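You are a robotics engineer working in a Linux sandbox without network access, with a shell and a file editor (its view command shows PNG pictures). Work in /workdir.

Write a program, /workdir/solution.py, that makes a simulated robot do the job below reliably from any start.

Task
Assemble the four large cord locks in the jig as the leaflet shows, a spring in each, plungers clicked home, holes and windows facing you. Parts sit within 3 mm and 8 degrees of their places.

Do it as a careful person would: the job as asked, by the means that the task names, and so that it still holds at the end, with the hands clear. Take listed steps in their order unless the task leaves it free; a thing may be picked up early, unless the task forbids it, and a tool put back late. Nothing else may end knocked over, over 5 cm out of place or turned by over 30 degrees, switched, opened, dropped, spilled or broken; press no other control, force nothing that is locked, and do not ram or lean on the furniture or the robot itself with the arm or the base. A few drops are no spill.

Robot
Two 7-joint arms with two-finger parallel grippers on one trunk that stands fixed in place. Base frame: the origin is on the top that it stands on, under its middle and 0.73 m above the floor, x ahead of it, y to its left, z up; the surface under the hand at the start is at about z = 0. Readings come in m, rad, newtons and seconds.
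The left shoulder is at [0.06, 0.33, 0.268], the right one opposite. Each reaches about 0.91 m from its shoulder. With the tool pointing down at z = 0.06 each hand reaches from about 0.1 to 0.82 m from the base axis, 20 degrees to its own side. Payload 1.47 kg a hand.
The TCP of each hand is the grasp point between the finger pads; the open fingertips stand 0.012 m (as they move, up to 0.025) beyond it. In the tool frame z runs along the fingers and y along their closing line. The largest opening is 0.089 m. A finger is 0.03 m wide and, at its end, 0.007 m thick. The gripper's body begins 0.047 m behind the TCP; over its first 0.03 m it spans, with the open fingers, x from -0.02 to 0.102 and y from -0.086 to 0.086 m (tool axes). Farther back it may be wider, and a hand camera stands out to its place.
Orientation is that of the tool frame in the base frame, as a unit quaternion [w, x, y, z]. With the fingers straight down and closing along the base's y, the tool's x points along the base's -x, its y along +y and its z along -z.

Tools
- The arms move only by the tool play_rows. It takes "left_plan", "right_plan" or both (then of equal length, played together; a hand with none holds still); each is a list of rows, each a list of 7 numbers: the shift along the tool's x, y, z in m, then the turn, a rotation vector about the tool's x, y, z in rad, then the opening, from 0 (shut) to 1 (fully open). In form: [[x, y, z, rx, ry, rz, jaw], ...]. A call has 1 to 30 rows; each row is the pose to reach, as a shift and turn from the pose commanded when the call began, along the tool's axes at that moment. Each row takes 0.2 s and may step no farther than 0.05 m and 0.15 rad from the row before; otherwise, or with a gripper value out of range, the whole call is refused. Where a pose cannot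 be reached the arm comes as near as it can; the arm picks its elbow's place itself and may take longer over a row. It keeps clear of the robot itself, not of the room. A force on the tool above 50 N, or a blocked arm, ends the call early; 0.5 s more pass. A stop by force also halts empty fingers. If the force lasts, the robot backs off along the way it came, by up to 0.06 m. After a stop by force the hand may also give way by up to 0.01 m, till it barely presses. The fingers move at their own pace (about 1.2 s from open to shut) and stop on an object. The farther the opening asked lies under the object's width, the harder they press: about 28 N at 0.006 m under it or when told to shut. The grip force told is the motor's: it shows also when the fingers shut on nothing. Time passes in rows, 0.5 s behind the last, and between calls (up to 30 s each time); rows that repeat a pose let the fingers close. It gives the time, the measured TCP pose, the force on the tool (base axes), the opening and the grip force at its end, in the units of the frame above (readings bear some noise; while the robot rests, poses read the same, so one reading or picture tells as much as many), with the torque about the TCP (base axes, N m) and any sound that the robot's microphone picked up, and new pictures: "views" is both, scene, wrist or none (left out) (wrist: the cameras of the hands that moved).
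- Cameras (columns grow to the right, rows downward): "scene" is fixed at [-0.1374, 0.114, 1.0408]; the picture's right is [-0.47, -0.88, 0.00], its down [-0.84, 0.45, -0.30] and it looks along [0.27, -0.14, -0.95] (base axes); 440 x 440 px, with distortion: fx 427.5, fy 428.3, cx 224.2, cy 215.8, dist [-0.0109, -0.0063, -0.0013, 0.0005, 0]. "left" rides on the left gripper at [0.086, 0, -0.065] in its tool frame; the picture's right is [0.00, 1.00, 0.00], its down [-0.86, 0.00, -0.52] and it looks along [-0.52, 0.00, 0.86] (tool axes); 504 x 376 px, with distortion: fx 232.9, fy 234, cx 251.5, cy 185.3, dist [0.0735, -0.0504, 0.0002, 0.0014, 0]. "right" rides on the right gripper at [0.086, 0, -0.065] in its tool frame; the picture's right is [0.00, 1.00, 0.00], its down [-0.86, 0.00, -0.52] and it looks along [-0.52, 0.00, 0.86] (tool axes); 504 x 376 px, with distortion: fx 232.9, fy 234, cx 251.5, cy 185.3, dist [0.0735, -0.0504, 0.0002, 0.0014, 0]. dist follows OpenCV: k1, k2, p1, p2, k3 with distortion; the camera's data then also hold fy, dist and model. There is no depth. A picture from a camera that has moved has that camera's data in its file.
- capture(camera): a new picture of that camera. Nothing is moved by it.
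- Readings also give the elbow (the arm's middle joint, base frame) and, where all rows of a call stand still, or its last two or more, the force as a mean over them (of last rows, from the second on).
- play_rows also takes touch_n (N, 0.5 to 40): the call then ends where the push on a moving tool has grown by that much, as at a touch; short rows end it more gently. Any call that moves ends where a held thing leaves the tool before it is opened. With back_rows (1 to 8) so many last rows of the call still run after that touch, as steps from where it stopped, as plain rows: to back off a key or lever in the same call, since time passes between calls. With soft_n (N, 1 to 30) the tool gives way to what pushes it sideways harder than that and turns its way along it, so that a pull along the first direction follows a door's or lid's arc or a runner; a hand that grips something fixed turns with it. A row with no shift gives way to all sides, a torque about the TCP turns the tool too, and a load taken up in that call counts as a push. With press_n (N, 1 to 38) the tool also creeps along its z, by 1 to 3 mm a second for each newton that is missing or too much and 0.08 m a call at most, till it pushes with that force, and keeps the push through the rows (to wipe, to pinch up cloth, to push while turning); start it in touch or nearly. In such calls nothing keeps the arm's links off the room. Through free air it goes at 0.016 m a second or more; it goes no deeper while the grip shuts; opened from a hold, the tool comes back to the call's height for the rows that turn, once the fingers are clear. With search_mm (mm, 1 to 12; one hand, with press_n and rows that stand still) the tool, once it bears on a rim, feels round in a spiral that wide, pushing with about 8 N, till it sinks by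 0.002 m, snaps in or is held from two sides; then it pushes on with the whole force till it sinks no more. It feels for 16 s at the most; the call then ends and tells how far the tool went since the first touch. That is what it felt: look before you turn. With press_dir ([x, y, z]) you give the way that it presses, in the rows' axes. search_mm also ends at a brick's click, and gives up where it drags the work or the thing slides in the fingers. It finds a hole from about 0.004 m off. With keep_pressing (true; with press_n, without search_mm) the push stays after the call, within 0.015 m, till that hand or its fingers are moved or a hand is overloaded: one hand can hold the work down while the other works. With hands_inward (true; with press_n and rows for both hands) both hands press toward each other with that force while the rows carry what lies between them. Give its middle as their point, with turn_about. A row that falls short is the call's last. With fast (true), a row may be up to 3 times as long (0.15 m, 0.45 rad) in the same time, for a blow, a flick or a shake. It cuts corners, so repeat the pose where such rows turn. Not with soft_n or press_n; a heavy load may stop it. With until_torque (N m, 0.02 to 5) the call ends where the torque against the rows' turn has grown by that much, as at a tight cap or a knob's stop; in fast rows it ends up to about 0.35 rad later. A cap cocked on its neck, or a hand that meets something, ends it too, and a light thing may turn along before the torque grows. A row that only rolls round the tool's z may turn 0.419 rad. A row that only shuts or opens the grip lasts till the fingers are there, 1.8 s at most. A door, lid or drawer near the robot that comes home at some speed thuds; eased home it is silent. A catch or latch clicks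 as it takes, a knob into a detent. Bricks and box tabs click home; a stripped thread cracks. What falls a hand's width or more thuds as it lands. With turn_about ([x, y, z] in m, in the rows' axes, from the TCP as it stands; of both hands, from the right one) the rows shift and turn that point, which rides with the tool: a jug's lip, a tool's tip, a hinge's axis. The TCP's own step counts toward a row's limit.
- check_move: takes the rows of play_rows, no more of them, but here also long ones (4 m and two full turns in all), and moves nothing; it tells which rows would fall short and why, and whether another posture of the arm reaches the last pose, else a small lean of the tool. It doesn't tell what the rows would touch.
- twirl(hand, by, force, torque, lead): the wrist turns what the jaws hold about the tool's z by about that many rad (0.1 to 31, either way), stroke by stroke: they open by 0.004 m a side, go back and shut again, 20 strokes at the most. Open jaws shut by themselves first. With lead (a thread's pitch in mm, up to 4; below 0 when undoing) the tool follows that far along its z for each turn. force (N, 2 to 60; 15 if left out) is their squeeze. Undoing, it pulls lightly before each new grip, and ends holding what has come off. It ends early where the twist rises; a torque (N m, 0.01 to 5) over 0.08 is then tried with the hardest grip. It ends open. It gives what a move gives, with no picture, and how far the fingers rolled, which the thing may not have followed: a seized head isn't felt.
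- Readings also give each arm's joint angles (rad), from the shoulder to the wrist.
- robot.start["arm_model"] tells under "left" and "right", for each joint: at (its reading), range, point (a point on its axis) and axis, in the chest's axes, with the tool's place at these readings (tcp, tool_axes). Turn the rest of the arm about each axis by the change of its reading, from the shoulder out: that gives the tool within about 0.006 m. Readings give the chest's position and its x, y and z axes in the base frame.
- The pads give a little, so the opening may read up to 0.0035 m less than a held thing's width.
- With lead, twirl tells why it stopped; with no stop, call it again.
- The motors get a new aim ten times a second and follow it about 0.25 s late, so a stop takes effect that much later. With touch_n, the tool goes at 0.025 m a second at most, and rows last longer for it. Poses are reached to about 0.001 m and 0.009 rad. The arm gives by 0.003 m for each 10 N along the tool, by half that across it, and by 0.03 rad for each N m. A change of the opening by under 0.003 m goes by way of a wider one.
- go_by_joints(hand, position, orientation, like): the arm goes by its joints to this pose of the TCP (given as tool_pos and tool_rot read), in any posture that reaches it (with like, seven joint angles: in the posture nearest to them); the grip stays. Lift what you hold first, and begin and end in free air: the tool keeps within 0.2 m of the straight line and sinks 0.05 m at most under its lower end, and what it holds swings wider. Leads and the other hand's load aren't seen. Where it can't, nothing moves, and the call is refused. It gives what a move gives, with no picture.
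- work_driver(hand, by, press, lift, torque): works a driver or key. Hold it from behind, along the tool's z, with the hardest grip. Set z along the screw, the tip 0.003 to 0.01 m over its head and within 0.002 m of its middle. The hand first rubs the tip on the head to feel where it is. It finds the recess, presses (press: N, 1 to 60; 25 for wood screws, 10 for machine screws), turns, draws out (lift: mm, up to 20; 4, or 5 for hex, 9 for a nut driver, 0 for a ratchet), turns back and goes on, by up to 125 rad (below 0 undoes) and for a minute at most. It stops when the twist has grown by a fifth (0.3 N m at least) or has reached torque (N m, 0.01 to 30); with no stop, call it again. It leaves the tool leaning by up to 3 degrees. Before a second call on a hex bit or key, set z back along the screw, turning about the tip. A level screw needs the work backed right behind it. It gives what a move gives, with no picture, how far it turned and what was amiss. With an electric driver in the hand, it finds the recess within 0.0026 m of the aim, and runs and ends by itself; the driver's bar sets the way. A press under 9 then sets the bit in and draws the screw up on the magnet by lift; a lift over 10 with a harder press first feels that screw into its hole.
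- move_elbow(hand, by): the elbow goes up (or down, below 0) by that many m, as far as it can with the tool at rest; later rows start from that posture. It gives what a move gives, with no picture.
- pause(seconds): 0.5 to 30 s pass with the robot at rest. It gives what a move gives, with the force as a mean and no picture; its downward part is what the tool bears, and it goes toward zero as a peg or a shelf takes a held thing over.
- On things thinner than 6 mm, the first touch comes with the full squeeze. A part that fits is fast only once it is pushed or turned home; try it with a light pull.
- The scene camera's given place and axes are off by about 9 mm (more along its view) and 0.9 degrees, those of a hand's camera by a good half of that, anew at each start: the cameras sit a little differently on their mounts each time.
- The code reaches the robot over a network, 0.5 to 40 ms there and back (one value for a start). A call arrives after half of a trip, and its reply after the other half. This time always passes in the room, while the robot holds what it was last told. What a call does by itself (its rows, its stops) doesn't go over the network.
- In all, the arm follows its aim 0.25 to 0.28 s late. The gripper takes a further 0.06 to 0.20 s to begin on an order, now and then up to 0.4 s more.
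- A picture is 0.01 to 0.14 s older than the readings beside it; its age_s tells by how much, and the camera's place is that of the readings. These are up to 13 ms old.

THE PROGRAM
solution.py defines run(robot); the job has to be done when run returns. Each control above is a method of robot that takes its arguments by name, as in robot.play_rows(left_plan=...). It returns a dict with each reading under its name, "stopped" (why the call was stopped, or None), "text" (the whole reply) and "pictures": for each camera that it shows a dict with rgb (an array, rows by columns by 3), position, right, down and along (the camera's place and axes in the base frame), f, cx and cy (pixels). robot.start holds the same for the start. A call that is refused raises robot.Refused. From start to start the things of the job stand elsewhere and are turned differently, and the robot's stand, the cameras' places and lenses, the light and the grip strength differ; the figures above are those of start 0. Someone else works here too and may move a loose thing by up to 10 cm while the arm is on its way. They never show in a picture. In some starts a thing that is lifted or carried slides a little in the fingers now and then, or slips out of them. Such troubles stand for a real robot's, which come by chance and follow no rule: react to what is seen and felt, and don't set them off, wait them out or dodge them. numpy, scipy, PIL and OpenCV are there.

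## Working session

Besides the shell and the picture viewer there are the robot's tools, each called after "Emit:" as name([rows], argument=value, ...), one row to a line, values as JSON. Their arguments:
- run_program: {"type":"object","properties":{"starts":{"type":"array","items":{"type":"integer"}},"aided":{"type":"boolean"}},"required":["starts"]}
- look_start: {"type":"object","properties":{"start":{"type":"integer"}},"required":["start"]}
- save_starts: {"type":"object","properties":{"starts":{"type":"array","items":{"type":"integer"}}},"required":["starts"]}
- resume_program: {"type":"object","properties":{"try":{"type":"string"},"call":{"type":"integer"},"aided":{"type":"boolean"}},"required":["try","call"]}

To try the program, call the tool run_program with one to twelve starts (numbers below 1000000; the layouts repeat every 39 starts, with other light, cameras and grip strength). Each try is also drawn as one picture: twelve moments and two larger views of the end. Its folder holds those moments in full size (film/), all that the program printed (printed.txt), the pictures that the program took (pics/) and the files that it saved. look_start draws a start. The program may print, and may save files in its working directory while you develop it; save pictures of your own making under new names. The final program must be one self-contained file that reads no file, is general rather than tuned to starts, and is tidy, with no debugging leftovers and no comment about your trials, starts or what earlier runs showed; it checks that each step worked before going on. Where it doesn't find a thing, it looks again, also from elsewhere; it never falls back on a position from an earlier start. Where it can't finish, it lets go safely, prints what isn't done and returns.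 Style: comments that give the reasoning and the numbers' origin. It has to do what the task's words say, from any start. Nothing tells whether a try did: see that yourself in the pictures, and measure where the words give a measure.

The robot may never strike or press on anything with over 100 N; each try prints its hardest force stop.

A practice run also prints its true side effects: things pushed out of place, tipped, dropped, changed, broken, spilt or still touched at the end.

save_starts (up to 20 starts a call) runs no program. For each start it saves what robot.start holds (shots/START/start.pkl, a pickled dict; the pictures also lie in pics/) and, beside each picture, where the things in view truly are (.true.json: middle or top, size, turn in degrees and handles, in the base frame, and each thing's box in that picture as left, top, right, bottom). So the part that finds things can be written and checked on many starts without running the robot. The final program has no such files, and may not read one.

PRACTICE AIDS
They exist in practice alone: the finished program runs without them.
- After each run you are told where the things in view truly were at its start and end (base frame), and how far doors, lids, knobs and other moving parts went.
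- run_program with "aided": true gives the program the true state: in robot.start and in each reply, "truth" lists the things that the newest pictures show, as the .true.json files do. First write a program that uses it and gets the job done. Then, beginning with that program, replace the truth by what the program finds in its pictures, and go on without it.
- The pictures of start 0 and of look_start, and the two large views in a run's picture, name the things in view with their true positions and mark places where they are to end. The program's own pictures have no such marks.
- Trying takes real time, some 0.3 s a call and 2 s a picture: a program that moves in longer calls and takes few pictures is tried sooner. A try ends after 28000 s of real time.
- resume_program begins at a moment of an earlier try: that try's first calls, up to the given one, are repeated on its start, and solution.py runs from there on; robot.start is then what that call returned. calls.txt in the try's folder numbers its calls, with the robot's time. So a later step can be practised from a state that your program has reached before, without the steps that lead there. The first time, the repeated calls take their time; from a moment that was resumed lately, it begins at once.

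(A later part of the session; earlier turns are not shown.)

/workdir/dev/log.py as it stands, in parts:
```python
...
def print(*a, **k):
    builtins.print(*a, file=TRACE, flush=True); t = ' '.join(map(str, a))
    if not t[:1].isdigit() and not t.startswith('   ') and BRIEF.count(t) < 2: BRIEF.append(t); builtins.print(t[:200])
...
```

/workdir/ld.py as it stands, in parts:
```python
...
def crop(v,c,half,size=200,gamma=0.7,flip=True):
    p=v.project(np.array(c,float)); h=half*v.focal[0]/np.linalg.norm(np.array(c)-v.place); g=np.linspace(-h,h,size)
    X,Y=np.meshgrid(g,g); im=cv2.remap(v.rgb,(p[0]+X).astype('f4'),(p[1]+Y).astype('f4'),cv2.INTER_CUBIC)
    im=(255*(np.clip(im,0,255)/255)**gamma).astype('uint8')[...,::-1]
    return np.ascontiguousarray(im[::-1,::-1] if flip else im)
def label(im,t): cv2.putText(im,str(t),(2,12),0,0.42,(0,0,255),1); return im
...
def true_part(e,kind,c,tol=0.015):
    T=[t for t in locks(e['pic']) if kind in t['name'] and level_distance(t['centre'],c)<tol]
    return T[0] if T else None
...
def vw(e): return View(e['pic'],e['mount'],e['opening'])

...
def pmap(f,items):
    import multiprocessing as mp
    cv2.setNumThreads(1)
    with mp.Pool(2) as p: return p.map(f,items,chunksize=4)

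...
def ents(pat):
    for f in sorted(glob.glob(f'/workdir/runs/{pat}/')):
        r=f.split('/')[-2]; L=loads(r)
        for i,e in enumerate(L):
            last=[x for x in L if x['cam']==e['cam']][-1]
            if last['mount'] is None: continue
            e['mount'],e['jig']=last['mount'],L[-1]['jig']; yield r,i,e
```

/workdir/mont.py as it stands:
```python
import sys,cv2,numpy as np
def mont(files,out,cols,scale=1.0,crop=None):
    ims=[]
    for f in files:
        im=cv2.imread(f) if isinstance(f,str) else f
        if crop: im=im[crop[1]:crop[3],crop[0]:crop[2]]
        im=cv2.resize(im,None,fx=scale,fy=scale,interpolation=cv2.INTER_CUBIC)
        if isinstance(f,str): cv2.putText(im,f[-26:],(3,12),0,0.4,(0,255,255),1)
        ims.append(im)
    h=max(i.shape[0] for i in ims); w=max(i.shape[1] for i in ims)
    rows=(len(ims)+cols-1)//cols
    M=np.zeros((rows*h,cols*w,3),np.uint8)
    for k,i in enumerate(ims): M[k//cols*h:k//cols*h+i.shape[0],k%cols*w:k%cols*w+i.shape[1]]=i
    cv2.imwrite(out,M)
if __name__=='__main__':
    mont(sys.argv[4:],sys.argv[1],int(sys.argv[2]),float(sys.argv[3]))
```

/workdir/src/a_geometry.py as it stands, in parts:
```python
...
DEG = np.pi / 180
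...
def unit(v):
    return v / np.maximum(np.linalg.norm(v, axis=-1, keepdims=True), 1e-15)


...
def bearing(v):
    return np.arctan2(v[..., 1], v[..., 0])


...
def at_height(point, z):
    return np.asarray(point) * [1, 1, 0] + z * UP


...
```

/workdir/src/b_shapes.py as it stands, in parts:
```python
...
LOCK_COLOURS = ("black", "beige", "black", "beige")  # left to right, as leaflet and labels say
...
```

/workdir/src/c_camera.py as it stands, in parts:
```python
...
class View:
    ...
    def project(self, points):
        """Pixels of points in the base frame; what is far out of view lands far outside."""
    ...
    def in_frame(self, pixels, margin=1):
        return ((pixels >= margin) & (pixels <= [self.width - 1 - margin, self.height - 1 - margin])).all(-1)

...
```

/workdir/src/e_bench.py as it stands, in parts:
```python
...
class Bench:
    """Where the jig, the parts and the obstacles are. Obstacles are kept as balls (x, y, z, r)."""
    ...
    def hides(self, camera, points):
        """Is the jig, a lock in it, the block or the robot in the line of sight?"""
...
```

Emit:
run_program(starts=[142,144,145,146,147,148,149,150,151,152,153,177], aided=true)

```text
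start 142: the program ran to its end; ended at 2003 s after 818 calls; force stops 0; side effects: none; picture: runs/030_start142/film.png
truly, at the start (base frame, m): large lock shell middle [0.215, 0.434, 0.011], turned 32.0 degrees; large lock shell middle [0.318, 0.541, 0.011], turned -54.0 degrees; large lock shell middle [0.127, 0.712, 0.011], turned 128.0 degrees; lock spring middle [0.321, 0.364, 0.007], turned -136.0 degrees; large lock shell middle [0.288, 0.642, 0.011], turned 163.0 degrees; lock spring middle [0.291, 0.233, 0.007], turned -105.0 degrees; large lock plunger middle [0.338, 0.314, 0.01], turned 179.0 degrees; large lock plunger middle [0.285, 0.108, 0.01], turned 0.0 degrees; large lock plunger middle [0.14, 0.543, 0.01], turned -30.0 degrees; large lock plunger middle [0.233, 0.179, 0.01], turned 64.0 degrees; cord spool middle [0.555, -0.005, 0.038], turned -52.0 degrees; blue buckle body middle [0.376, -0.043, 0.006], turned -84.0 degrees; cord spool middle [0.615, 0.07, 0.038], turned -104.0 degrees; cord spool middle [0.575, 0.15, 0.038], turned -160.0 degrees; yellow buckle body middle [0.294, 0.03, 0.006], turned -104.0 degrees; black buckle body middle [0.294, -0.042, 0.007], turned -82.0 degrees
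truly, at the end (base frame, m): large lock shell middle [0.265, 0.496, 0.026], turned -89.0 degrees; lock spring middle [0.264, 0.444, 0.024], turned 131.0 degrees; large lock shell middle [0.264, 0.444, 0.026], turned -89.0 degrees; large lock shell middle [0.264, 0.394, 0.026], turned -89.0 degrees; large lock shell middle [0.266, 0.346, 0.026], turned 90.0 degrees; large lock plunger middle [0.265, 0.496, 0.037], turned 90.0 degrees; large lock plunger middle [0.285, 0.108, 0.01], turned 0.0 degrees; large lock plunger middle [0.264, 0.394, 0.037], turned -90.0 degrees; large lock plunger middle [0.264, 0.444, 0.037], turned 88.0 degrees; cord lock leaflet middle [0.547, 0.427, 0.133], turned -91.0 degrees; spring block middle [0.36, 0.42, 0.006], turned -90.0 degrees
EMPTY SHELL 2 taken for leaning
Setback: the fingers got no proper hold of the steel spring.
Setback: the steel spring slipped out of the fingers.
SPRING 4 None []
SPRING 4 None []
The spring in shell 4 leans; rocking the shell.
Setback: there is no spring in nest 4.
Setback: no steel spring is to be seen.
Not done: the spring of lock 4, the plunger of lock 4.

start 144: the program ran to its end; ended at 767 s after 321 calls; force stops 0; side effects: none; picture: runs/030_start144/film.png
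truly, at the start (base frame, m): large lock shell middle [0.421, 0.439, 0.011], turned -25.0 degrees; lock spring middle [0.157, 0.089, 0.007], turned 54.0 degrees; large lock shell middle [0.392, 0.261, 0.011], turned -17.0 degrees; lock spring middle [0.379, -0.011, 0.007], turned 61.0 degrees; large lock shell middle [0.137, 0.196, 0.011], turned 14.0 degrees; lock spring middle [0.391, -0.075, 0.007], turned -90.0 degrees; large lock shell middle [0.209, 0.246, 0.011], turned -127.0 degrees; large lock plunger middle [0.222, -0.038, 0.01], turned -121.0 degrees; large lock plunger middle [0.279, 0.263, 0.01], turned 118.0 degrees; large lock plunger middle [0.327, -0.099, 0.01], turned 96.0 degrees; large lock plunger middle [0.264, -0.047, 0.01], turned 34.0 degrees; cord lock leaflet middle [0.604, 0.12, 0.133], turned -90.0 degrees; cord spool middle [0.625, -0.15, 0.038], turned -160.0 degrees; spring block middle [0.41, 0.12, 0.006], turned -90.0 degrees; cord spool middle [0.665, -0.23, 0.038], turned -104.0 degrees; stock carton middle [0.635, 0.403, 0.147], turned -85.0 degrees
truly, at the end (base frame, m): large lock shell middle [0.315, 0.095, 0.026], turned 90.0 degrees; large lock shell middle [0.315, 0.145, 0.026], turned 91.0 degrees; large lock shell middle [0.315, 0.196, 0.026], turned 88.0 degrees; lock spring middle [0.315, 0.095, 0.024], turned -77.0 degrees; large lock shell middle [0.315, 0.045, 0.026], turned -90.0 degrees; large lock plunger middle [0.315, 0.196, 0.037], turned -90.0 degrees; large lock plunger middle [0.315, 0.145, 0.037], turned -90.0 degrees; large lock plunger middle [0.315, 0.095, 0.037], turned -91.0 degrees; large lock plunger middle [0.315, 0.045, 0.037], turned 90.0 degrees; buckle leaflet middle [0.604, -0.58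, 0.133], turned -90.0 degrees; stock carton middle [0.635, 0.403, 0.147], turned -85.0 degrees; stock carton middle [0.635, 0.397, 0.105], turned -89.0 degrees; black buckle body middle [0.344, -0.342, 0.007], turned -82.0 degrees; red buckle body middle [0.253, -0.342, 0.006], turned -80.0 degrees; stock carton middle [0.635, 0.403, 0.063], turned -93.0 degrees
EMPTY SHELL 4 taken for leaning
All four locks are assembled.

start 145: the program ran to its end; ended at 846 s after 368 calls; force stops 0; side effects: none; picture: runs/030_start145/film.png
truly, at the start (base frame, m): large lock shell middle [0.44, 0.263, 0.011], turned 158.0 degrees; lock spring middle [0.208, 0.335, 0.007], turned 1.0 degrees; large lock shell middle [0.166, 0.284, 0.011], turned 107.0 degrees; lock spring middle [0.35, 0.105, 0.007], turned 167.0 degrees; large lock shell middle [0.119, 0.195, 0.011], turned 114.0 degrees; large lock shell middle [0.188, 0.21, 0.011], turned -124.0 degrees; large lock plunger middle [0.123, -0.06, 0.01], turned 11.0 degrees; large lock plunger middle [0.241, 0.14, 0.01], turned -53.0 degrees; large lock plunger middle [0.211, 0.058, 0.01], turned -173.0 degrees; large lock plunger middle [0.321, -0.095, 0.01], turned 46.0 degrees; cord lock leaflet middle [0.585, 0.125, 0.133], turned -91.0 degrees; stock carton middle [0.635, 0.403, 0.147], turned -85.0 degrees; spring block middle [0.41, 0.12, 0.006], turned -90.0 degrees; stock carton middle [0.635, 0.397, 0.105], turned -89.0 degrees; cord spool middle [0.625, -0.15, 0.038], turned -160.0 degrees; stock carton middle [0.635, 0.403, 0.063], turned -93.0 degrees
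truly, at the end (base frame, m): large lock shell middle [0.314, 0.195, 0.026], turned 90.0 degrees; lock spring middle [0.315, 0.094, 0.024], turned -68.0 degrees; large lock shell middle [0.315, 0.044, 0.026], turned 90.0 degrees; large lock shell middle [0.315, 0.094, 0.026], turned 91.0 degrees; large lock shell middle [0.314, 0.146, 0.026], turned -90.0 degrees; large lock plunger middle [0.315, 0.094, 0.037], turned 89.0 degrees; large lock plunger middle [0.314, 0.146, 0.037], turned 90.0 degrees; large lock plunger middle [0.314, 0.195, 0.037], turned -89.0 degrees; large lock plunger middle [0.315, 0.044, 0.037], turned 90.0 degrees; buckle leaflet middle [0.604, -0.58, 0.133], turned -90.0 degrees; stock carton middle [0.635, 0.403, 0.147], turned -85.0 degrees; stock carton middle [0.635, 0.397, 0.105], turned -89.0 degrees; black buckle body middle [0.344, -0.342, 0.007], turned -82.0 degrees; stock carton middle [0.635, 0.403, 0.063], turned -93.0 degrees; red buckle body middle [0.253, -0.342, 0.006], turned -80.0 degrees
EMPTY SHELL 2 taken for leaning
EMPTY SHELL 4 taken for leaning
All four locks are assembled.

start 146: the program ran to its end; ended at 835 s after 344 calls; force stops 0; side effects: none; picture: runs/030_start146/film.png
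truly, at the start (base frame, m): large lock shell middle [0.168, 0.171, 0.011], turned -162.0 degrees; lock spring middle [0.236, 0.161, 0.007], turned 42.0 degrees; large lock shell middle [0.358, -0.045, 0.011], turned -73.0 degrees; large lock shell middle [0.381, 0.401, 0.011], turned 45.0 degrees; lock spring middle [0.261, 0.228, 0.007], turned 3.0 degrees; large lock shell middle [0.312, 0.303, 0.011], turned 37.0 degrees; large lock plunger middle [0.323, -0.171, 0.01], turned 82.0 degrees; large lock plunger middle [0.155, 0.015, 0.01], turned -166.0 degrees; large lock plunger middle [0.225, 0.044, 0.01], turned -171.0 degrees; large lock plunger middle [0.124, -0.122, 0.01], turned -15.0 degrees; cord lock leaflet middle [0.604, 0.12, 0.133], turned -90.0 degrees; spring block middle [0.41, 0.12, 0.006], turned -90.0 degrees; stock carton middle [0.635, 0.403, 0.147], turned -85.0 degrees; stock carton middle [0.635, 0.397, 0.105], turned -89.0 degrees; cord spool middle [0.625, -0.15, 0.038], turned -160.0 degrees; stock carton middle [0.635, 0.403, 0.063], turned -93.0 degrees
truly, at the end (base frame, m): large lock shell middle [0.315, 0.195, 0.026], turned -90.0 degrees; large lock shell middle [0.316, 0.145, 0.026], turned -90.0 degrees; lock spring middle [0.315, 0.095, 0.024], turned 16.0 degrees; large lock shell middle [0.315, 0.095, 0.026], turned 89.0 degrees; large lock shell middle [0.315, 0.044, 0.026], turned 89.0 degrees; large lock plunger middle [0.315, 0.095, 0.037], turned -90.0 degrees; large lock plunger middle [0.316, 0.145, 0.037], turned -91.0 degrees; large lock plunger middle [0.315, 0.195, 0.037], turned -91.0 degrees; large lock plunger middle [0.315, 0.044, 0.037], turned -89.0 degrees; buckle leaflet middle [0.604, -0.58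, 0.133], turned -90.0 degrees; stock carton middle [0.635, 0.403, 0.147], turned -85.0 degrees; stock carton middle [0.635, 0.397, 0.105], turned -89.0 degrees; black buckle body middle [0.344, -0.342, 0.007], turned -82.0 degrees; blue buckle body middle [0.426, -0.343, 0.006], turned -84.0 degrees; red buckle body middle [0.253, -0.342, 0.006], turned -80.0 degrees; stock carton middle [0.635, 0.403, 0.063], turned -93.0 degrees
The spring in shell 1 leans; rocking the shell.
The spring in shell 2 leans; rocking the shell.
All four locks are assembled.

start 147: the program ran to its end; ended at 874 s after 370 calls; force stops 0; side effects: none; picture: runs/030_start147/film.png
truly, at the start (base frame, m): large lock shell middle [0.235, 0.418, 0.011], turned -179.0 degrees; large lock shell middle [0.409, 0.477, 0.011], turned -58.0 degrees; lock spring middle [0.427, 0.429, 0.007], turned -148.0 degrees; large lock shell middle [0.323, 0.471, 0.011], turned 65.0 degrees; large lock shell middle [0.368, 0.406, 0.011], turned 16.0 degrees; large lock plunger middle [0.409, 0.322, 0.01], turned -70.0 degrees; large lock plunger middle [0.277, 0.181, 0.01], turned 126.0 degrees; large lock plunger middle [0.287, -0.045, 0.01], turned -95.0 degrees; large lock plunger middle [0.097, 0.052, 0.01], turned 94.0 degrees; stock carton middle [0.635, 0.503, 0.147], turned -85.0 degrees; stock carton middle [0.635, 0.497, 0.105], turned -89.0 degrees; stock carton middle [0.635, 0.503, 0.063], turned -93.0 degrees; spring block middle [0.41, 0.22, 0.006], turned -90.0 degrees; cord lock leaflet middle [0.604, 0.22, 0.133], turned -90.0 degrees; stock carton middle [0.635, 0.497, 0.021], turned -88.0 degrees; cord spool middle [0.625, -0.05, 0.038], turned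 -160.0 degrees
truly, at the end (base frame, m): large lock shell middle [0.315, 0.294, 0.026], turned 88.0 degrees; large lock shell middle [0.315, 0.145, 0.026], turned -90.0 degrees; large lock shell middle [0.315, 0.194, 0.026], turned 90.0 degrees; large lock shell middle [0.314, 0.246, 0.026], turned 90.0 degrees; lock spring middle [0.316, 0.194, 0.024], turned -10.0 degrees; large lock plunger middle [0.315, 0.294, 0.037], turned -90.0 degrees; large lock plunger middle [0.314, 0.246, 0.037], turned 88.0 degrees; large lock plunger middle [0.315, 0.194, 0.037], turned -89.0 degrees; large lock plunger middle [0.315, 0.145, 0.037], turned 90.0 degrees; stock carton middle [0.635, 0.503, 0.147], turned -85.0 degrees; buckle leaflet middle [0.604, -0.48, 0.133], turned -90.0 degrees; stock carton middle [0.635, 0.497, 0.105], turned -89.0 degrees; stock carton middle [0.635, 0.503, 0.063], turned -93.0 degrees; stock carton middle [0.635, 0.497, 0.021], turned -88.0 degrees
EMPTY SHELL 2 taken for leaning
EMPTY SHELL 4 taken for leaning
Setback: the steel spring slipped out of the fingers.
All four locks are assembled.

start 148: the program ran to its end; ended at 840 s after 353 calls; force stops 0; side effects: none; picture: runs/030_start148/film.png
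truly, at the start (base frame, m): large lock shell middle [0.317, 0.26, 0.011], turned -156.0 degrees; lock spring middle [0.209, -0.132, 0.007], turned 120.0 degrees; large lock shell middle [0.346, -0.087, 0.011], turned 171.0 degrees; lock spring middle [0.137, 0.038, 0.007], turned 140.0 degrees; large lock shell middle [0.2, 0.009, 0.011], turned 170.0 degrees; large lock shell middle [0.378, 0.197, 0.011], turned 60.0 degrees; large lock plunger middle [0.397, -0.076, 0.01], turned -48.0 degrees; large lock plunger middle [0.103, -0.017, 0.01], turned -151.0 degrees; large lock plunger middle [0.151, -0.087, 0.01], turned -82.0 degrees; large lock plunger middle [0.368, -0.135, 0.01], turned -100.0 degrees; stock carton middle [0.585, 0.353, 0.147], turned -85.0 degrees; stock carton middle [0.585, 0.347, 0.105], turned -89.0 degrees; stock carton middle [0.585, 0.353, 0.063], turned -93.0 degrees; cord lock leaflet middle [0.554, 0.07, 0.133], turned -90.0 degrees; stock carton middle [0.585, 0.347, 0.021], turned -88.0 degrees; spring block middle [0.36, 0.07, 0.006], turned -90.0 degrees
truly, at the end (base frame, m): large lock shell middle [0.265, 0.045, 0.026], turned -90.0 degrees; lock spring middle [0.265, 0.045, 0.024], turned -95.0 degrees; large lock shell middle [0.264, -0.006, 0.026], turned -92.0 degrees; large lock shell middle [0.265, 0.145, 0.026], turned 90.0 degrees; large lock shell middle [0.265, 0.094, 0.026], turned 92.0 degrees; large lock plunger middle [0.265, 0.045, 0.037], turned 90.0 degrees; large lock plunger middle [0.265, 0.094, 0.037], turned -91.0 degrees; large lock plunger middle [0.265, 0.145, 0.037], turned 89.0 degrees; large lock plunger middle [0.264, -0.006, 0.037], turned -90.0 degrees; buckle leaflet middle [0.554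, -0.63, 0.133], turned -90.0 degrees; stock carton middle [0.585, 0.353, 0.147], turned -85.0 degrees; black buckle body middle [0.294, -0.392, 0.007], turned -82.0 degrees; stock carton middle [0.585, 0.347, 0.105], turned -89.0 degrees; red buckle body middle [0.203, -0.392, 0.006], turned -80.0 degrees; stock carton middle [0.585, 0.353, 0.063], turned -93.0 degrees
EMPTY SHELL 2 taken for leaning
EMPTY SHELL 4 taken for leaning
The spring in shell 1 leans; rocking the shell.
All four locks are assembled.

start 149: the program ran to its end; ended at 675 s after 285 calls; force stops 0; side effects: none; picture: runs/030_start149/film.png
truly, at the start (base frame, m): large lock shell middle [0.258, 0.368, 0.011], turned 21.0 degrees; lock spring middle [0.262, 0.304, 0.007], turned -161.0 degrees; large lock shell middle [0.412, 0.178, 0.011], turned 39.0 degrees; lock spring middle [0.362, 0.444, 0.007], turned -17.0 degrees; large lock shell middle [0.429, 0.591, 0.011], turned 4.0 degrees; large lock shell middle [0.469, 0.517, 0.011], turned -46.0 degrees; lock spring middle [0.381, 0.507, 0.007], turned 131.0 degrees; large lock plunger middle [0.42, 0.116, 0.01], turned 33.0 degrees; large lock plunger middle [0.301, 0.171, 0.01], turned -71.0 degrees; large lock plunger middle [0.359, 0.202, 0.01], turned 92.0 degrees; large lock plunger middle [0.373, 0.243, 0.01], turned -22.0 degrees; yellow buckle body middle [0.344, -0.02, 0.006], turned -104.0 degrees; black buckle body middle [0.344, -0.092, 0.007], turned -82.0 degrees; blue buckle body middle [0.426, -0.093, 0.006], turned -84.0 degrees; green buckle body middle [0.263, -0.017, 0.006], turned -95.0 degrees; red buckle body middle [0.253, -0.092, 0.006], turned -80.0 degrees
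truly, at the end (base frame, m): large lock shell middle [0.316, 0.445, 0.026], turned 90.0 degrees; large lock shell middle [0.315, 0.295, 0.026], turned 90.0 degrees; large lock shell middle [0.315, 0.346, 0.026], turned 89.0 degrees; large lock shell middle [0.315, 0.394, 0.026], turned -89.0 degrees; lock spring middle [0.315, 0.345, 0.024], turned 145.0 degrees; large lock plunger middle [0.315, 0.346, 0.037], turned 90.0 degrees; large lock plunger middle [0.315, 0.295, 0.037], turned 90.0 degrees; large lock plunger middle [0.316, 0.445, 0.037], turned -89.0 degrees; large lock plunger middle [0.315, 0.394, 0.037], turned 89.0 degrees; stock carton middle [0.635, 0.653, 0.147], turned -85.0 degrees; stock carton middle [0.635, 0.647, 0.105], turned -89.0 degrees; stock carton middle [0.635, 0.653, 0.063], turned -93.0 degrees; stock carton middle [0.635, 0.647, 0.021], turned -88.0 degrees; spring block middle [0.41, 0.37, 0.006], turned -90.0 degrees; cord lock leaflet middle [0.604, 0.37, 0.133], turned -90.0 degrees
The black shell in nest 1 is turned by -5 degrees; turning it back.
EMPTY SHELL 1 taken for leaning
EMPTY SHELL 2 taken for leaning
EMPTY SHELL 4 taken for leaning
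All four locks are assembled.

start 150: the program ran to its end; ended at 1162 s after 490 calls; force stops 0; side effects: none; picture: runs/030_start150/film.png
truly, at the start (base frame, m): large lock shell middle [0.473, 0.417, 0.011], turned -77.0 degrees; lock spring middle [0.13, 0.437, 0.007], turned 37.0 degrees; large lock shell middle [0.242, 0.458, 0.011], turned -158.0 degrees; large lock shell middle [0.404, 0.554, 0.011], turned -89.0 degrees; lock spring middle [0.406, 0.279, 0.007], turned -18.0 degrees; large lock shell middle [0.269, 0.553, 0.011], turned 162.0 degrees; large lock plunger middle [0.355, 0.291, 0.01], turned 17.0 degrees; large lock plunger middle [0.254, 0.33, 0.01], turned -53.0 degrees; large lock plunger middle [0.219, 0.306, 0.01], turned 90.0 degrees; large lock plunger middle [0.397, 0.231, 0.01], turned -135.0 degrees; cord spool middle [0.625, 0.1, 0.038], turned -160.0 degrees; yellow buckle body middle [0.344, -0.02, 0.006], turned -104.0 degrees; cord spool middle [0.605, -0.055, 0.038], turned -52.0 degrees; cord spool middle [0.665, 0.02, 0.038], turned -104.0 degrees; blue buckle body middle [0.426, -0.093, 0.006], turned -84.0 degrees; black buckle body middle [0.344, -0.092, 0.007], turned -82.0 degrees
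truly, at the end (base frame, m): large lock shell middle [0.315, 0.397, 0.026], turned -91.0 degrees; lock spring middle [0.315, 0.344, 0.024], turned 137.0 degrees; large lock shell middle [0.316, 0.344, 0.026], turned -89.0 degrees; large lock shell middle [0.315, 0.295, 0.026], turned -91.0 degrees; large lock plunger middle [0.316, 0.344, 0.037], turned 90.0 degrees; large lock plunger middle [0.315, 0.295, 0.037], turned 90.0 degrees; stock carton middle [0.635, 0.653, 0.147], turned -85.0 degrees; stock carton middle [0.635, 0.647, 0.105], turned -89.0 degrees; stock carton middle [0.635, 0.653, 0.063], turned -93.0 degrees; stock carton middle [0.635, 0.647, 0.021], turned -88.0 degrees; spring block middle [0.41, 0.37, 0.006], turned -90.0 degrees; cord lock leaflet middle [0.604, 0.37, 0.133], turned -90.0 degrees
EMPTY SHELL 2 taken for leaning
Setback: the left arm was stopped on its way.
The spring in shell 4 leans; rocking the shell.
All four locks are assembled.

start 151: the program ran to its end; ended at 882 s after 382 calls; force stops 0; side effects: none; picture: runs/030_start151/film.png
truly, at the start (base frame, m): large lock shell middle [0.206, 0.2, 0.011], turned 85.0 degrees; large lock shell middle [0.413, 0.063, 0.011], turned -13.0 degrees; large lock shell middle [0.377, 0.225, 0.011], turned 44.0 degrees; lock spring middle [0.226, -0.132, 0.007], turned -121.0 degrees; large lock shell middle [0.433, 0.313, 0.011], turned -9.0 degrees; lock spring middle [0.318, -0.053, 0.007], turned -139.0 degrees; large lock plunger middle [0.221, 0.064, 0.01], turned -6.0 degrees; large lock plunger middle [0.344, -0.216, 0.01], turned 23.0 degrees; large lock plunger middle [0.091, -0.201, 0.01], turned 35.0 degrees; large lock plunger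 middle [0.435, -0.077, 0.01], turned 67.0 degrees; stock carton middle [0.585, 0.353, 0.147], turned -85.0 degrees; stock carton middle [0.585, 0.347, 0.105], turned -89.0 degrees; stock carton middle [0.585, 0.353, 0.063], turned -93.0 degrees; cord lock leaflet middle [0.562, 0.066, 0.133], turned -90.0 degrees; stock carton middle [0.585, 0.347, 0.021], turned -88.0 degrees; spring block middle [0.36, 0.07, 0.006], turned -90.0 degrees
truly, at the end (base frame, m): large lock shell middle [0.265, 0.145, 0.026], turned 89.0 degrees; large lock shell middle [0.264, 0.096, 0.026], turned 88.0 degrees; large lock shell middle [0.265, 0.045, 0.026], turned -89.0 degrees; lock spring middle [0.266, 0.045, 0.024], turned -41.0 degrees; large lock shell middle [0.265, -0.005, 0.026], turned 89.0 degrees; large lock plunger middle [0.265, 0.145, 0.037], turned 90.0 degrees; large lock plunger middle [0.265, -0.005, 0.037], turned 90.0 degrees; large lock plunger middle [0.265, 0.045, 0.037], turned 90.0 degrees; large lock plunger middle [0.264, 0.096, 0.037], turned -91.0 degrees; buckle leaflet middle [0.554, -0.63, 0.133], turned -90.0 degrees; stock carton middle [0.585, 0.353, 0.147], turned -85.0 degrees; blue buckle body middle [0.376, -0.393, 0.006], turned -84.0 degrees; black buckle body middle [0.294, -0.392, 0.007], turned -82.0 degrees; stock carton middle [0.585, 0.347, 0.105], turned -89.0 degrees; red buckle body middle [0.203, -0.392, 0.006], turned -80.0 degrees; stock carton middle [0.585, 0.353, 0.063], turned -93.0 degrees
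EMPTY SHELL 2 taken for leaning
The spring in shell 4 leans; rocking the shell.
All four locks are assembled.

start 152: the program ran to its end; ended at 888 s after 377 calls; force stops 0; side effects: none; picture: runs/030_start152/film.png
truly, at the start (base frame, m): large lock shell middle [0.368, 0.523, 0.011], turned 101.0 degrees; large lock shell middle [0.119, 0.485, 0.011], turned 13.0 degrees; large lock shell middle [0.408, 0.318, 0.011], turned -50.0 degrees; large lock shell middle [0.395, 0.721, 0.011], turned 34.0 degrees; large lock plunger middle [0.364, 0.253, 0.01], turned 77.0 degrees; large lock plunger middle [0.249, 0.16, 0.01], turned 153.0 degrees; large lock plunger middle [0.21, 0.329, 0.01], turned -109.0 degrees; large lock plunger middle [0.308, 0.527, 0.01], turned 67.0 degrees; cord spool middle [0.555, -0.005, 0.038], turned -52.0 degrees; cord spool middle [0.575, 0.15, 0.038], turned -160.0 degrees; cord spool middle [0.615, 0.07, 0.038], turned -104.0 degrees; blue buckle body middle [0.376, -0.043, 0.006], turned -84.0 degrees; yellow buckle body middle [0.294, 0.03, 0.006], turned -104.0 degrees; black buckle body middle [0.294, -0.042, 0.007], turned -82.0 degrees; green buckle body middle [0.213, 0.033, 0.006], turned -95.0 degrees; buckle leaflet middle [0.554, -0.28, 0.133], turned -90.0 degrees
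truly, at the end (base frame, m): large lock shell middle [0.263, 0.395, 0.026], turned -90.0 degrees; large lock shell middle [0.265, 0.445, 0.026], turned 91.0 degrees; large lock shell middle [0.264, 0.495, 0.026], turned 87.0 degrees; lock spring middle [0.263, 0.395, 0.024], turned 133.0 degrees; large lock shell middle [0.266, 0.345, 0.026], turned -90.0 degrees; large lock plunger middle [0.263, 0.395, 0.037], turned 90.0 degrees; large lock plunger middle [0.266, 0.345, 0.037], turned 90.0 degrees; large lock plunger middle [0.264, 0.495, 0.037], turned -90.0 degrees; cord lock leaflet middle [0.548, 0.421, 0.133], turned -90.0 degrees
All four locks are assembled.

start 153: the program ran to its end; ended at 1039 s after 434 calls; force stops 0; side effects: none; picture: runs/030_start153/film.png
truly, at the start (base frame, m): large lock shell middle [0.27, 0.217, 0.011], turned -15.0 degrees; lock spring middle [0.2, 0.18, 0.007], turned -161.0 degrees; large lock shell middle [0.419, -0.024, 0.011], turned 99.0 degrees; lock spring middle [0.18, 0.053, 0.007], turned -135.0 degrees; large lock shell middle [0.267, 0.285, 0.011], turned 82.0 degrees; lock spring middle [0.343, -0.024, 0.007], turned 127.0 degrees; large lock shell middle [0.425, 0.252, 0.011], turned 122.0 degrees; lock spring middle [0.266, 0.009, 0.007], turned -36.0 degrees; large lock plunger middle [0.353, 0.011, 0.01], turned -7.0 degrees; large lock plunger middle [0.141, -0.011, 0.01], turned 24.0 degrees; large lock plunger middle [0.17, -0.229, 0.01], turned 59.0 degrees; large lock plunger middle [0.365, 0.086, 0.01], turned 170.0 degrees; cord lock leaflet middle [0.588, 0.119, 0.133], turned -91.0 degrees; spring block middle [0.41, 0.12, 0.006], turned -90.0 degrees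; stock carton middle [0.635, 0.403, 0.147], turned -85.0 degrees; stock carton middle [0.635, 0.397, 0.105], turned -89.0 degrees
truly, at the end (base frame, m): large lock shell middle [0.315, 0.195, 0.026], turned -89.0 degrees; large lock shell middle [0.316, 0.045, 0.026], turned -90.0 degrees; large lock shell middle [0.315, 0.095, 0.026], turned 90.0 degrees; large lock shell middle [0.315, 0.145, 0.026], turned 94.0 degrees; large lock plunger middle [0.315, 0.195, 0.037], turned 90.0 degrees; large lock plunger middle [0.315, 0.145, 0.037], turned 89.0 degrees; large lock plunger middle [0.315, 0.095, 0.037], turned 89.0 degrees; large lock plunger middle [0.316, 0.045, 0.037], turned 91.0 degrees; buckle leaflet middle [0.604, -0.58, 0.133], turned -90.0 degrees; stock carton middle [0.635, 0.403, 0.147], turned -85.0 degrees; stock carton middle [0.635, 0.397, 0.105], turned -89.0 degrees; black buckle body middle [0.344, -0.342, 0.007], turned -82.0 degrees; blue buckle body middle [0.426, -0.343, 0.006], turned -84.0 degrees; stock carton middle [0.635, 0.403, 0.063], turned -93.0 degrees; red buckle body middle [0.253, -0.342, 0.006], turned -80.0 degrees
EMPTY SHELL 1 taken for leaning
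The beige shell in nest 2 is turned by 12 degrees; turning it back.
EMPTY SHELL 2 taken for leaning
EMPTY SHELL 3 taken for leaning
EMPTY SHELL 4 taken for leaning
The spring in shell 2 leans; rocking the shell.
The spring in shell 3 leans; rocking the shell.
All four locks are assembled.

start 177: the program ran to its end; ended at 1000 s after 419 calls; force stops 0; side effects: none; picture: runs/030_start177/film.png
truly, at the start (base frame, m): large lock shell middle [0.326, 0.422, 0.011], turned -18.0 degrees; lock spring middle [0.302, 0.293, 0.003], turned -137.0 degrees; large lock shell middle [0.279, 0.517, 0.011], turned -37.0 degrees; lock spring middle [0.373, 0.508, 0.007], turned 125.0 degrees; large lock shell middle [0.25, 0.586, 0.011], turned 169.0 degrees; large lock shell middle [0.413, 0.623, 0.011], turned -140.0 degrees; lock spring middle [0.317, 0.135, 0.007], turned 10.0 degrees; large lock plunger middle [0.194, 0.384, 0.01], turned 94.0 degrees; large lock plunger middle [0.402, 0.307, 0.01], turned 32.0 degrees; large lock plunger middle [0.203, 0.312, 0.01], turned 77.0 degrees; large lock plunger middle [0.219, 0.144, 0.01], turned 63.0 degrees; cord spool middle [0.575, 0.05, 0.038], turned -160.0 degrees; cord spool middle [0.555, -0.105, 0.038], turned -52.0 degrees; cord spool middle [0.615, -0.03, 0.038], turned -104.0 degrees; blue buckle body middle [0.376, -0.143, 0.006], turned -84.0 degrees; yellow buckle body middle [0.294, -0.07, 0.006], turned -104.0 degrees
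truly, at the end (base frame, m): large lock shell middle [0.266, 0.395, 0.026], turned -91.0 degrees; large lock shell middle [0.264, 0.345, 0.026], turned -89.0 degrees; large lock shell middle [0.264, 0.295, 0.026], turned 89.0 degrees; lock spring middle [0.264, 0.295, 0.024], turned 104.0 degrees; large lock shell middle [0.266, 0.245, 0.026], turned -91.0 degrees; large lock plunger middle [0.264, 0.295, 0.037], turned -90.0 degrees; large lock plunger middle [0.264, 0.345, 0.037], turned -89.0 degrees; large lock plunger middle [0.266, 0.395, 0.037], turned -91.0 degrees; large lock plunger middle [0.266, 0.245, 0.037], turned 89.0 degrees; stock carton middle [0.585, 0.603, 0.147], turned -85.0 degrees; stock carton middle [0.585, 0.597, 0.105], turned -89.0 degrees; stock carton middle [0.585, 0.603, 0.063], turned -93.0 degrees; stock carton middle [0.585, 0.597, 0.021], turned -88.0 degrees; buckle leaflet middle [0.554, -0.38, 0.133], turned -90.0 degrees; cord lock leaflet middle [0.554, 0.32, 0.133], turned -90.0 degrees; spring block middle [0.36, 0.32, 0.006], turned -90.0 degrees
EMPTY SHELL 2 taken for leaning
EMPTY SHELL 4 taken for leaning
The spring in shell 1 leans; rocking the shell.
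All four locks are assembled.
```

```bash
cd /workdir; python ev.py 030_start142 | tail -n +6 | cut -c1-1100 | head -16; grep -n "no proper hold\|slipped" -B8 -A3 runs/030_start142/trace.txt | cut -c1-260
```

```text
 c besh(262.,345.1)b6.4 c stsp(320.3,362.6)b5.2 c stsp(320.6,363.5)b6.8 stsp(320.4,363.5)b3.0 153:GRIP(l321,364,32,-170,-0 o 0.007 g 6.1) 157:DO(l264,495,76,180,0)
 c c stsp(231.4,314.1)b7.1 c c stsp(230.5,312.5)b3.0 stsp(233.3,313.6)b0.8 174:GRIP(l228,286,30,80,33 o 0.0046 g 0.0) 175:GRIP(l228,285,30,80,33 o 0.0156 g 0.0) 175:Setback: the fingers got no proper hold of the steel spring.
 c stsp(231.7,315.)b3.2 c stsp(224.1,321.)b3.1 stsp(231.9,313.)b2.1 186:GRIP(l228,309,36,30,-20 o 0.0066 g 23.2) 187:Setback: the steel spring slipped out of the fingers.
 sl*8 c c stsp(190.6,553.6)b11.8 c stsp(191.,554.2)b9.1 U U stsp(190.1,554.1)b7.8 226:GRIP(l192,554,33,-0,0 o 0.0069 g 8.9) 231:DO(l265,445,77,-180,-0)
 c stsp(289.4,233.4)b7.3 c stsp(289.,232.6)b8.1 stsp(289.8,233.1)b6.9 243:GRIP(l292,233,33,-150,0 o 0.0061 g 5.4) 248:DO(l267,394,77,-180,-0)
 262:The spring in shell 4 leans; rocking the shell.
 c c besh(262.5,345.)b8.5 besh(262.7,343.2)b6.7 269:GRIP(l265,347,51,-116,6 o 0.0268 g 11.1) 282:DO(l267,348,51,-119,6)
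 c besh(262.6,345.7)b7.5 296:Setback: there is no spring in nest 4.
 c NO sl*8 c stsp(232.5,315.3)b9.7T c NO c blpl(280.2,307.4)b-2.8T c NO c NO c blpl(138.2,543.9)b11.0 c bepl(231.4,180.9)b8.9 c bepl(283.,108.7)b10.0 c blpl(336.4,315.3)b11.0 c NO c c NO c c NO*3 c stsp(284.,306.5)b-2.8T c NO c c NO sl*12 c NO*3 sl sl c NO sl*13 U U sl*12 c stsp(232.6,316.5)b7.5 c c NO sl c NO sl*19 c c NO c c NO P P X*3 sr sr P P c c NO c blpl(336.4,312.2)b12.3 P sr sr P P c bepl(230.9,178.7)b10.2 c bepl(282.6,108.9)b9.6 c c blpl(138.1,543.2)b12.6 c NO c NO X*3 c NO c NO X c c NO c c stsp(232.6,316.)b7.5T c NO sl*17 c NO sl*21 X sl X sl X sl*4 c c NO c NO c c NO c c NO c c NO P sr sr X sr X*3 sr X*3 sr X X P P c blpl(337.4,315.7)b13.0 c c NO c bepl(282.3,106.6)b9.0 c bepl(230.6,178.6)b11.6 c blpl(138.6,541.7)b14.9 c NO X c NO c NO 737:Setback: no steel spring is to be seen.
 c blpl(338.6,315.3)b11.1 c blpl(336.2,315.6)b9.8 c c blpl(336.2,312.2)b13.5 c blpl(337.9,312.)b11.8 blpl(337.1,313.7)b7.9 751:GRIP(l339,315,37,-78,-0 o 0.0142 g 11.1) 'snap' 759:DO(l266,495,64,-167,-0)
 c bepl(230.7,178.8)b10.4 c bepl(231.7,180.8)b7.9 c c bepl(232.6,179.5)b5.8 c c bepl(232.6,179.)b8.3 bepl(231.6,178.7)b6.8 778:GRIP(l232,178,36,167,0 o 0.0138 g 11.9) 'snap' 785:DO(l264,444,64,-169,0)
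 c blpl(138.3,542.3)b14.7 c blpl(139.6,541.6)b16.0 c c blpl(139.4,543.3)b13.6 c c blpl(139.5,543.3)b12.0 blpl(139.2,542.7)b13.7 805:GRIP(l140,542,37,-132,0 o 0.0141 g 11.4) 'snap' 812:DO(l263,395,64,168,0)
 P
216-       add seen steel spring [230.5 312.5   7. ] b3.0 -> steel spring [231.3 312.3   7. ] b50.0 hs0.00 es0.00
217-170 [433+1.9] do/attempt/take_turn/fetch/move_into_open/pick/grip/hover/raise_elbow move_elbow  [[0.0552, 0.3171, 0.5661], [0.0363, -0.3504, 0.566]] t: 395.8 left_tool_pos: [0.209, 0.3294, 0.0599] left_tool_rot: [-0.094, 0.906, -0.272, -0.311] left_
218-172 [435+4.3] do/attempt/take_turn/fetch/move_into_open/pick/grip/hover t401 l 24 [223.4 266.1  60.2] [80.1 33.1] o 0.0151 g 0.0 F [-0.1, 0.7, -0.4] 
219-     #51 spring [0.233, 0.314, 0.007] y-23 t0 
220-       add seen steel spring [233.3 313.6   7. ] b0.8 -> steel spring [232.5 311.8   7. ] b50.0 hs0.00 es0.00
221-173 [440+1.6] do/attempt/take_turn/fetch/move_into_open/pick/grip/feel_for/straight t404 l 8 [228.1 285.4  29.6] [80.1 33.1] o 0.0151 g 0.0 F [-0.4, 0.3, 0.8] 
222-174 [442+0.8] do/attempt/take_turn/fetch/move_into_open/pick/grip/set_jaw t405 l 1 [228.  285.5  29.5] [80.1 33.1] o 0.0046 g 0.0 F [0.5, -0.6, 0.6] 
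223-175 [442+0.9] do/attempt/take_turn/fetch/move_into_open/pick/grip/set_jaw t406 l 1 [228.1 285.4  29.6] [80.1 33.1] o 0.0156 g 0.0 F [0.0, 0.7, -0.7] 
224:Setback: the fingers got no proper hold of the steel spring.
225-176 [443+1.6] do/attempt/recover/lift t408 l 7 [222.4 249.3  85.1] [80.1 33.1] o 0.0156 g 0.0 F [-0.6, 0.4, -0.1] 
226-177 [445+0.7] do/attempt/take_turn/fetch/find/study/go_close/raise_elbow move_elbow  [[-0.0132, 0.3744, 0.5514], [0.0363, -0.3504, 0.566]] t: 409.2 left_tool_pos: [0.2223, 0.2495, 0.0851] left_tool_rot: [0.217, -0.617, 0.734, 0.183] left_w
227-179 [446+3.2] do/attempt/take_turn/fetch/find/study/go_close t412 l 13 [231.2 299.3  59.3] [90.3 25. ] o 0.0376 g 0.1 F [1.0, 0.5, -0.1] 
--
233-       add seen steel spring [224.1 321.    3.5] b3.1 axis[-0.71  0.71  0.  ] -> steel spring [231.4 313.5   7. ] b50.0 hs0.00 es0.00
234-183 [460+3.2] do/attempt/take_turn/fetch/move_into_open/pick/grip/hover t425 l 20 [284.5 317.9  84. ] [97.  -7.6] o 0.0153 g 0.1 F [-0.4, -1.0, -0.1] 
235-184 [463+3.3] do/attempt/take_turn/fetch/move_into_open/pick/grip/hover t430 l 19 [234.6 315.7  59.8] [ 30.1 -19.7] o 0.0153 g 0.0 F [0.7, 0.1, -0.2] 
236-     #54 spring [0.233, 0.314, 0.007] y-23 t0 
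237-       add seen steel spring [231.9 313.    7. ] b2.1 -> steel spring [231.7 313.    7. ] b50.0 hs0.00 es0.00
238-185 [468+1.9] do/attempt/take_turn/fetch/move_into_open/pick/grip/feel_for/straight t432 l 6 [227.2 311.1  35.2] [ 30.1 -19.9] o 0.0153 g 0.1 F [-0.2, -0.1, -0.6] 
239-186 [470+1.4] do/attempt/take_turn/fetch/move_into_open/pick/grip/set_jaw t433 l 1 [228.1 308.8  35.5] [ 29.7 -19.9] o 0.0066 g 23.2 F [2.5, -7.2, 0.3] 
240-187 [471+1.0] do/attempt/take_turn/fetch/move_into_open/pick/lift t434 l 8 [232.1 313.6  52.4] [ 30.  -19.7] o 0.0039 g 0.2 F [-0.7, -0.8, 6.6] {'stopped': 'stopped in row 3 (left hand): the held thing left the tool; the commanded pose is now the '}
241:Setback: the steel spring slipped out of the fingers.
242-188 [472+2.0] do/attempt/recover/lift t436 l 6 [237.9 318.   77.4] [ 29.8 -20. ] o 0.0039 g 0.1 F [0.9, -0.2, 0.1] 
243-189 [474+1.2] do/attempt/recover/survey/look_somewhere_new/raise_elbow move_elbow  [[-0.0335, 0.3305, 0.5535], [0.0363, -0.3504, 0.566]] t: 437.7 left_tool_pos: [0.2379, 0.318, 0.0776] left_tool_rot: [-0.169, -0.254, 0.952, -0.042] left_
244-191 [475+2.8] do/attempt/recover/survey/look_somewhere_new t440 l 9 [229.5 306.3 140.3] [36.7  0. ] o 0.0889 g 0.0 F [0.2, -0.1, -0.1] 
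```

```bash
cd /workdir; grep -n "stopped on its way" -B7 -A4 runs/030_start150/trace.txt | cut -c1-330
```

```text
189-150 [383+4.0] do/attempt/take_turn/check_spring/inspect t345 l 24 [272.4 270.2  54.4] [-120.1   -0.1] o 0.0154 g 0.2 F [0.5, 0.4, 1.2] 
190-     #44 spring [0.316, 0.345, 0.024] y-43 t0; shell [0.316, 0.345, 0.026] y-89 t0 
191-      spring 3 upright [0]
192-151 [387+0.8] do/attempt/take_turn/fetch/find/study/go_close/raise_elbow move_elbow  [[-0.058, 0.3103, 0.5406], [0.0271, -0.3627, 0.5638]] t: 346.2 left_tool_pos: [0.2723, 0.2702, 0.0544] left_tool_rot: [-0.001, 0.866, 0.499, 0.0] left_wri
193-152 [388+0.6] do/attempt/take_turn/fetch/find/study/go_close/can_follow left REFUSED ["(row 21: the arm would meet the robot's body; short by 0.005 m and 0.0 rad; no clear posture reaches the last "]
194-154 [389+3.8] do/attempt/take_turn/fetch/find/study/go_close t351 l 23 [115.6 428.9  74.9] [-149.9   38.1] o 0.0374 g 0.0 F [-0.3, 0.4, 0.4] {'stopped': "stopped in row 20 (left hand): the arm was blocked (arm near the robot's body); the comman"}
195-     #45 spring [0.13, 0.437, 0.007] y37 t0 
196:Setback: the left arm was stopped on its way.
197-155 [393+0.9] do/attempt/recover/lift t352 l 6 [122.2 432.9  84.8] [-150.   38.] o 0.0374 g 0.0 F [0.2, -0.8, -1.1] 
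198-156 [394+0.5] do/attempt/take_turn/fetch/find/study/go_close/can_follow left REFUSED ["(row 2: the arm would meet the robot's body; short by 0.005 m and 0.0 rad; no clear posture reaches the last p"]
199-157 [394+0.4] do/attempt/take_turn/fetch/find/study/go_close/can_follow left REFUSED ["(row 15: the arm would meet the robot's body; short by 0.003 m and 0.0 rad; no clear posture reaches the last "]
200-159 [395+2.4] do/attempt/take_turn/fetch/find/study/go_close t356 l 15 [102.4 437.8  59.1] [-179.8   38.1] o 0.0374 g 0.1 F [-0.2, -0.6, -0.9] 
```

```bash
cd /workdir; cat > n11.py <<'E'
from ld import *
run=sys.argv[1]; c=np.array([float(x) for x in sys.argv[2:5]]); a,z=int(sys.argv[5]),int(sys.argv[6]); ims=[]; o=[]
for r,i,e in ents(run):
    v=vw(e); b=Bench(*e['jig']); p=v.project(c)
    if a<=i<=z and v.in_frame(p,15) and np.linalg.norm(v.place-c)<0.17 and (c-v.place)@v.axes[:,2]>0.03 and len(ims)<18 and (not b.hides(v.place,c) or 'go_close' in e['tag']):
        d=c-v.place; t=true_part(e,'spring',c)
        o.append(f"#{i} {e['tag'][-5:]} d{np.linalg.norm(d)*1000:.0f} dir{bearing(d)/DEG:.0f} el{-np.arcsin(unit(d)[2])/DEG:.0f} {t and (t['centre'],t['yaw'],t['tilt'])}")
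        ims.append(label(crop(v,c,.025,200),i))
print('\n'.join(o)); print(e['jig'])
while len(ims)%6: ims.append(0*ims[0])
cv2.imwrite('v/a.png',np.vstack([np.hstack(ims[i:i+6]) for i in range(0,len(ims),6)]))
E
python n11.py 030_start142 0.233 0.315 0.006 48 300; grep -n "add seen steel spring \[ *23" -A4 runs/030_start142/trace.txt | grep -o "#[0-9]* .*\|add .*" | cut -c1-110 | tail -12
```

```text
#49 close d93 dir-92 el33 ([0.233, 0.314, 0.007], -23.0, 0)
#50 close d92 dir142 el33 ([0.233, 0.314, 0.007], -23.0, 0)
#51 hover d168 dir78 el21 ([0.233, 0.314, 0.007], -23.0, 0)
#52 close d141 dir87 el31 ([0.233, 0.314, 0.007], -23.0, 0)
#53 close d92 dir133 el33 ([0.233, 0.314, 0.007], -23.0, 0)
#54 hover d154 dir26 el67 ([0.233, 0.314, 0.007], -23.0, 0)
#76 close d126 dir-167 el30 None
#79 close d127 dir-167 el31 None
#92 close d96 dir-93 el32 ([0.234, 0.317, 0.007], -4.0, 0)
#93 close d97 dir167 el31 None
#94 close d140 dir170 el21 None
#95 close d148 dir105 el49 ([0.234, 0.317, 0.007], -4.0, 0)
#100 close d164 dir154 el18 None
#105 close d142 dir157 el21 None
#106 close d132 dir139 el23 ([0.234, 0.317, 0.007], -4.0, 0)
#107 close d117 dir96 el74 ([0.234, 0.317, 0.007], -4.0, 0)
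#145 close d96 dir-94 el31 ([0.234, 0.317, 0.007], -4.0, 0)
#146 close d92 dir124 el32 ([0.234, 0.317, 0.007], -4.0, 0)
(array([0.264 , 0.4197, 0.    ]), np.float64(-0.0001387495308139839))
add seen steel spring [231.7 315.    7. ] b3.2 -> steel spring [231.8 315.3   7. ] b50.0 hs0.00 es0.00
#53 spring [0.233, 0.314, 0.007] y-23 t0 
add seen steel spring [224.1 321.    3.5] b3.1 axis[-0.71  0.71  0.  ] -> steel spring [231.4 313.5   7. ] b50
add seen steel spring [231.9 313.    7. ] b2.1 -> steel spring [231.7 313.    7. ] b50.0 hs0.00 es0.00
add seen steel spring [232.5 315.3   7. ] b9.7 -> steel spring [231.3 305.8   3.5] b50.0 axis[0.17 0.98 0.  ] 
#93  
add NOT SEEN
add seen steel spring [232.6 316.5   7. ] b7.5 -> steel spring [232.5 316.3   7. ] b50.0 hs0.00 es0.00
#146 spring [0.234, 0.317, 0.007] y-4 t0 
add seen steel spring [232.6 316.    7. ] b7.5 -> steel spring [231.  305.    3.5] b50.0 axis[0.17 0.98 0.  ] 
#181 spring [0.234, 0.317, 0.007] y-4 t0 
add NOT SEEN
```

View /workdir/v/a.png

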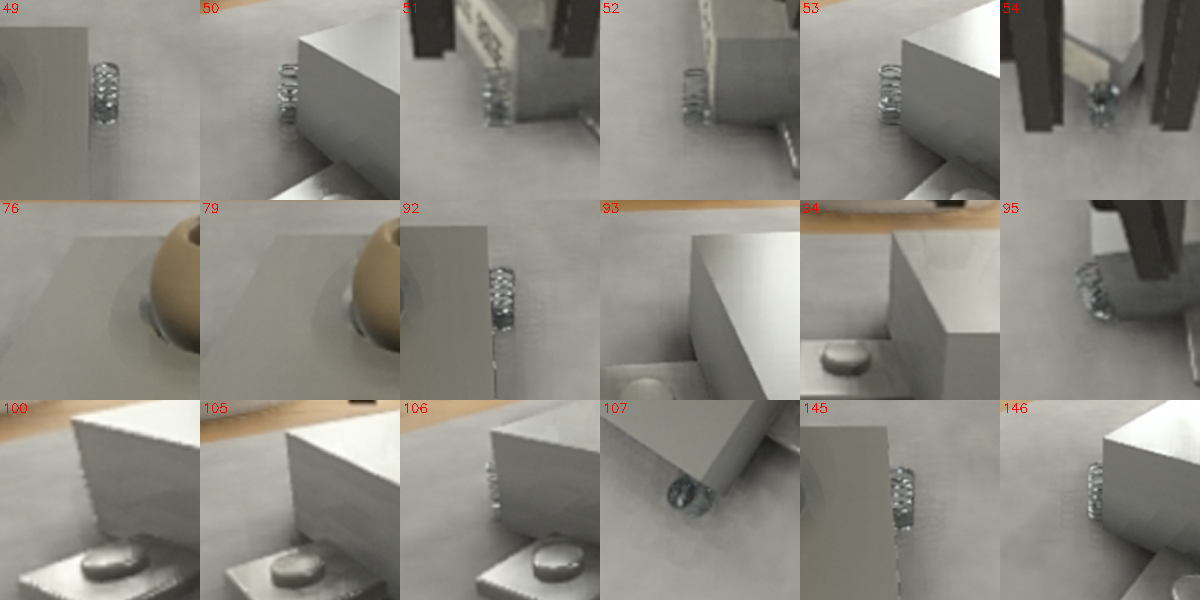

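```bash
cd /workdir; cat > n12.py <<'E'
from ld import *
def f(r):
    o=[]
    for _,i,e in ents(r):
        if 'inspect' in e['tag'] and ('check_spring' in e['tag'] or 'check_shell' in e['tag']):
            b=Bench(*e['jig']); nest=b.nests[e['nest']-1]; t=true_part(e,'spring',nest.centre)
            e['pic']['truth']=[]; o.append((r,i,e,'empty' if t is None else 'up' if t['tilt']%177<4 else 'leans',t))
    return o
R=[x for o in pmap(f,[p.split('/')[-2] for p in sorted(glob.glob('runs/0[23][0-9]*/')) if glob.glob(p+'log*.pkl')]) for x in o]
pickle.dump(R,open('bores.pkl','wb'))
import collections; print(collections.Counter((x[3],LOCK_COLOURS[x[2]['nest']-1]) for x in R))
rows=[]
for cls,col in (('empty','beige'),('leans','beige'),('empty','black'),('leans','black')):
    X=[x for x in R if x[3]==cls and LOCK_COLOURS[x[2]['nest']-1]==col]; X=[X[k] for k in np.linspace(0,len(X)-1,9).astype(int)]
    rows.append(np.hstack([label(crop(vw(x[2]),at_height(Bench(*x[2]['jig']).nests[x[2]['nest']-1].centre,.031),.012,140,.55),x[0][-3:]) for x in X]))
cv2.imwrite('v/a.png',np.vstack(rows))
E
timeout 570 python n12.py
```

```text
Counter({('up', 'beige'): 94, ('up', 'black'): 90, ('leans', 'beige'): 42, ('leans', 'black'): 39, ('empty', 'beige'): 30, ('empty', 'black'): 24})
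```

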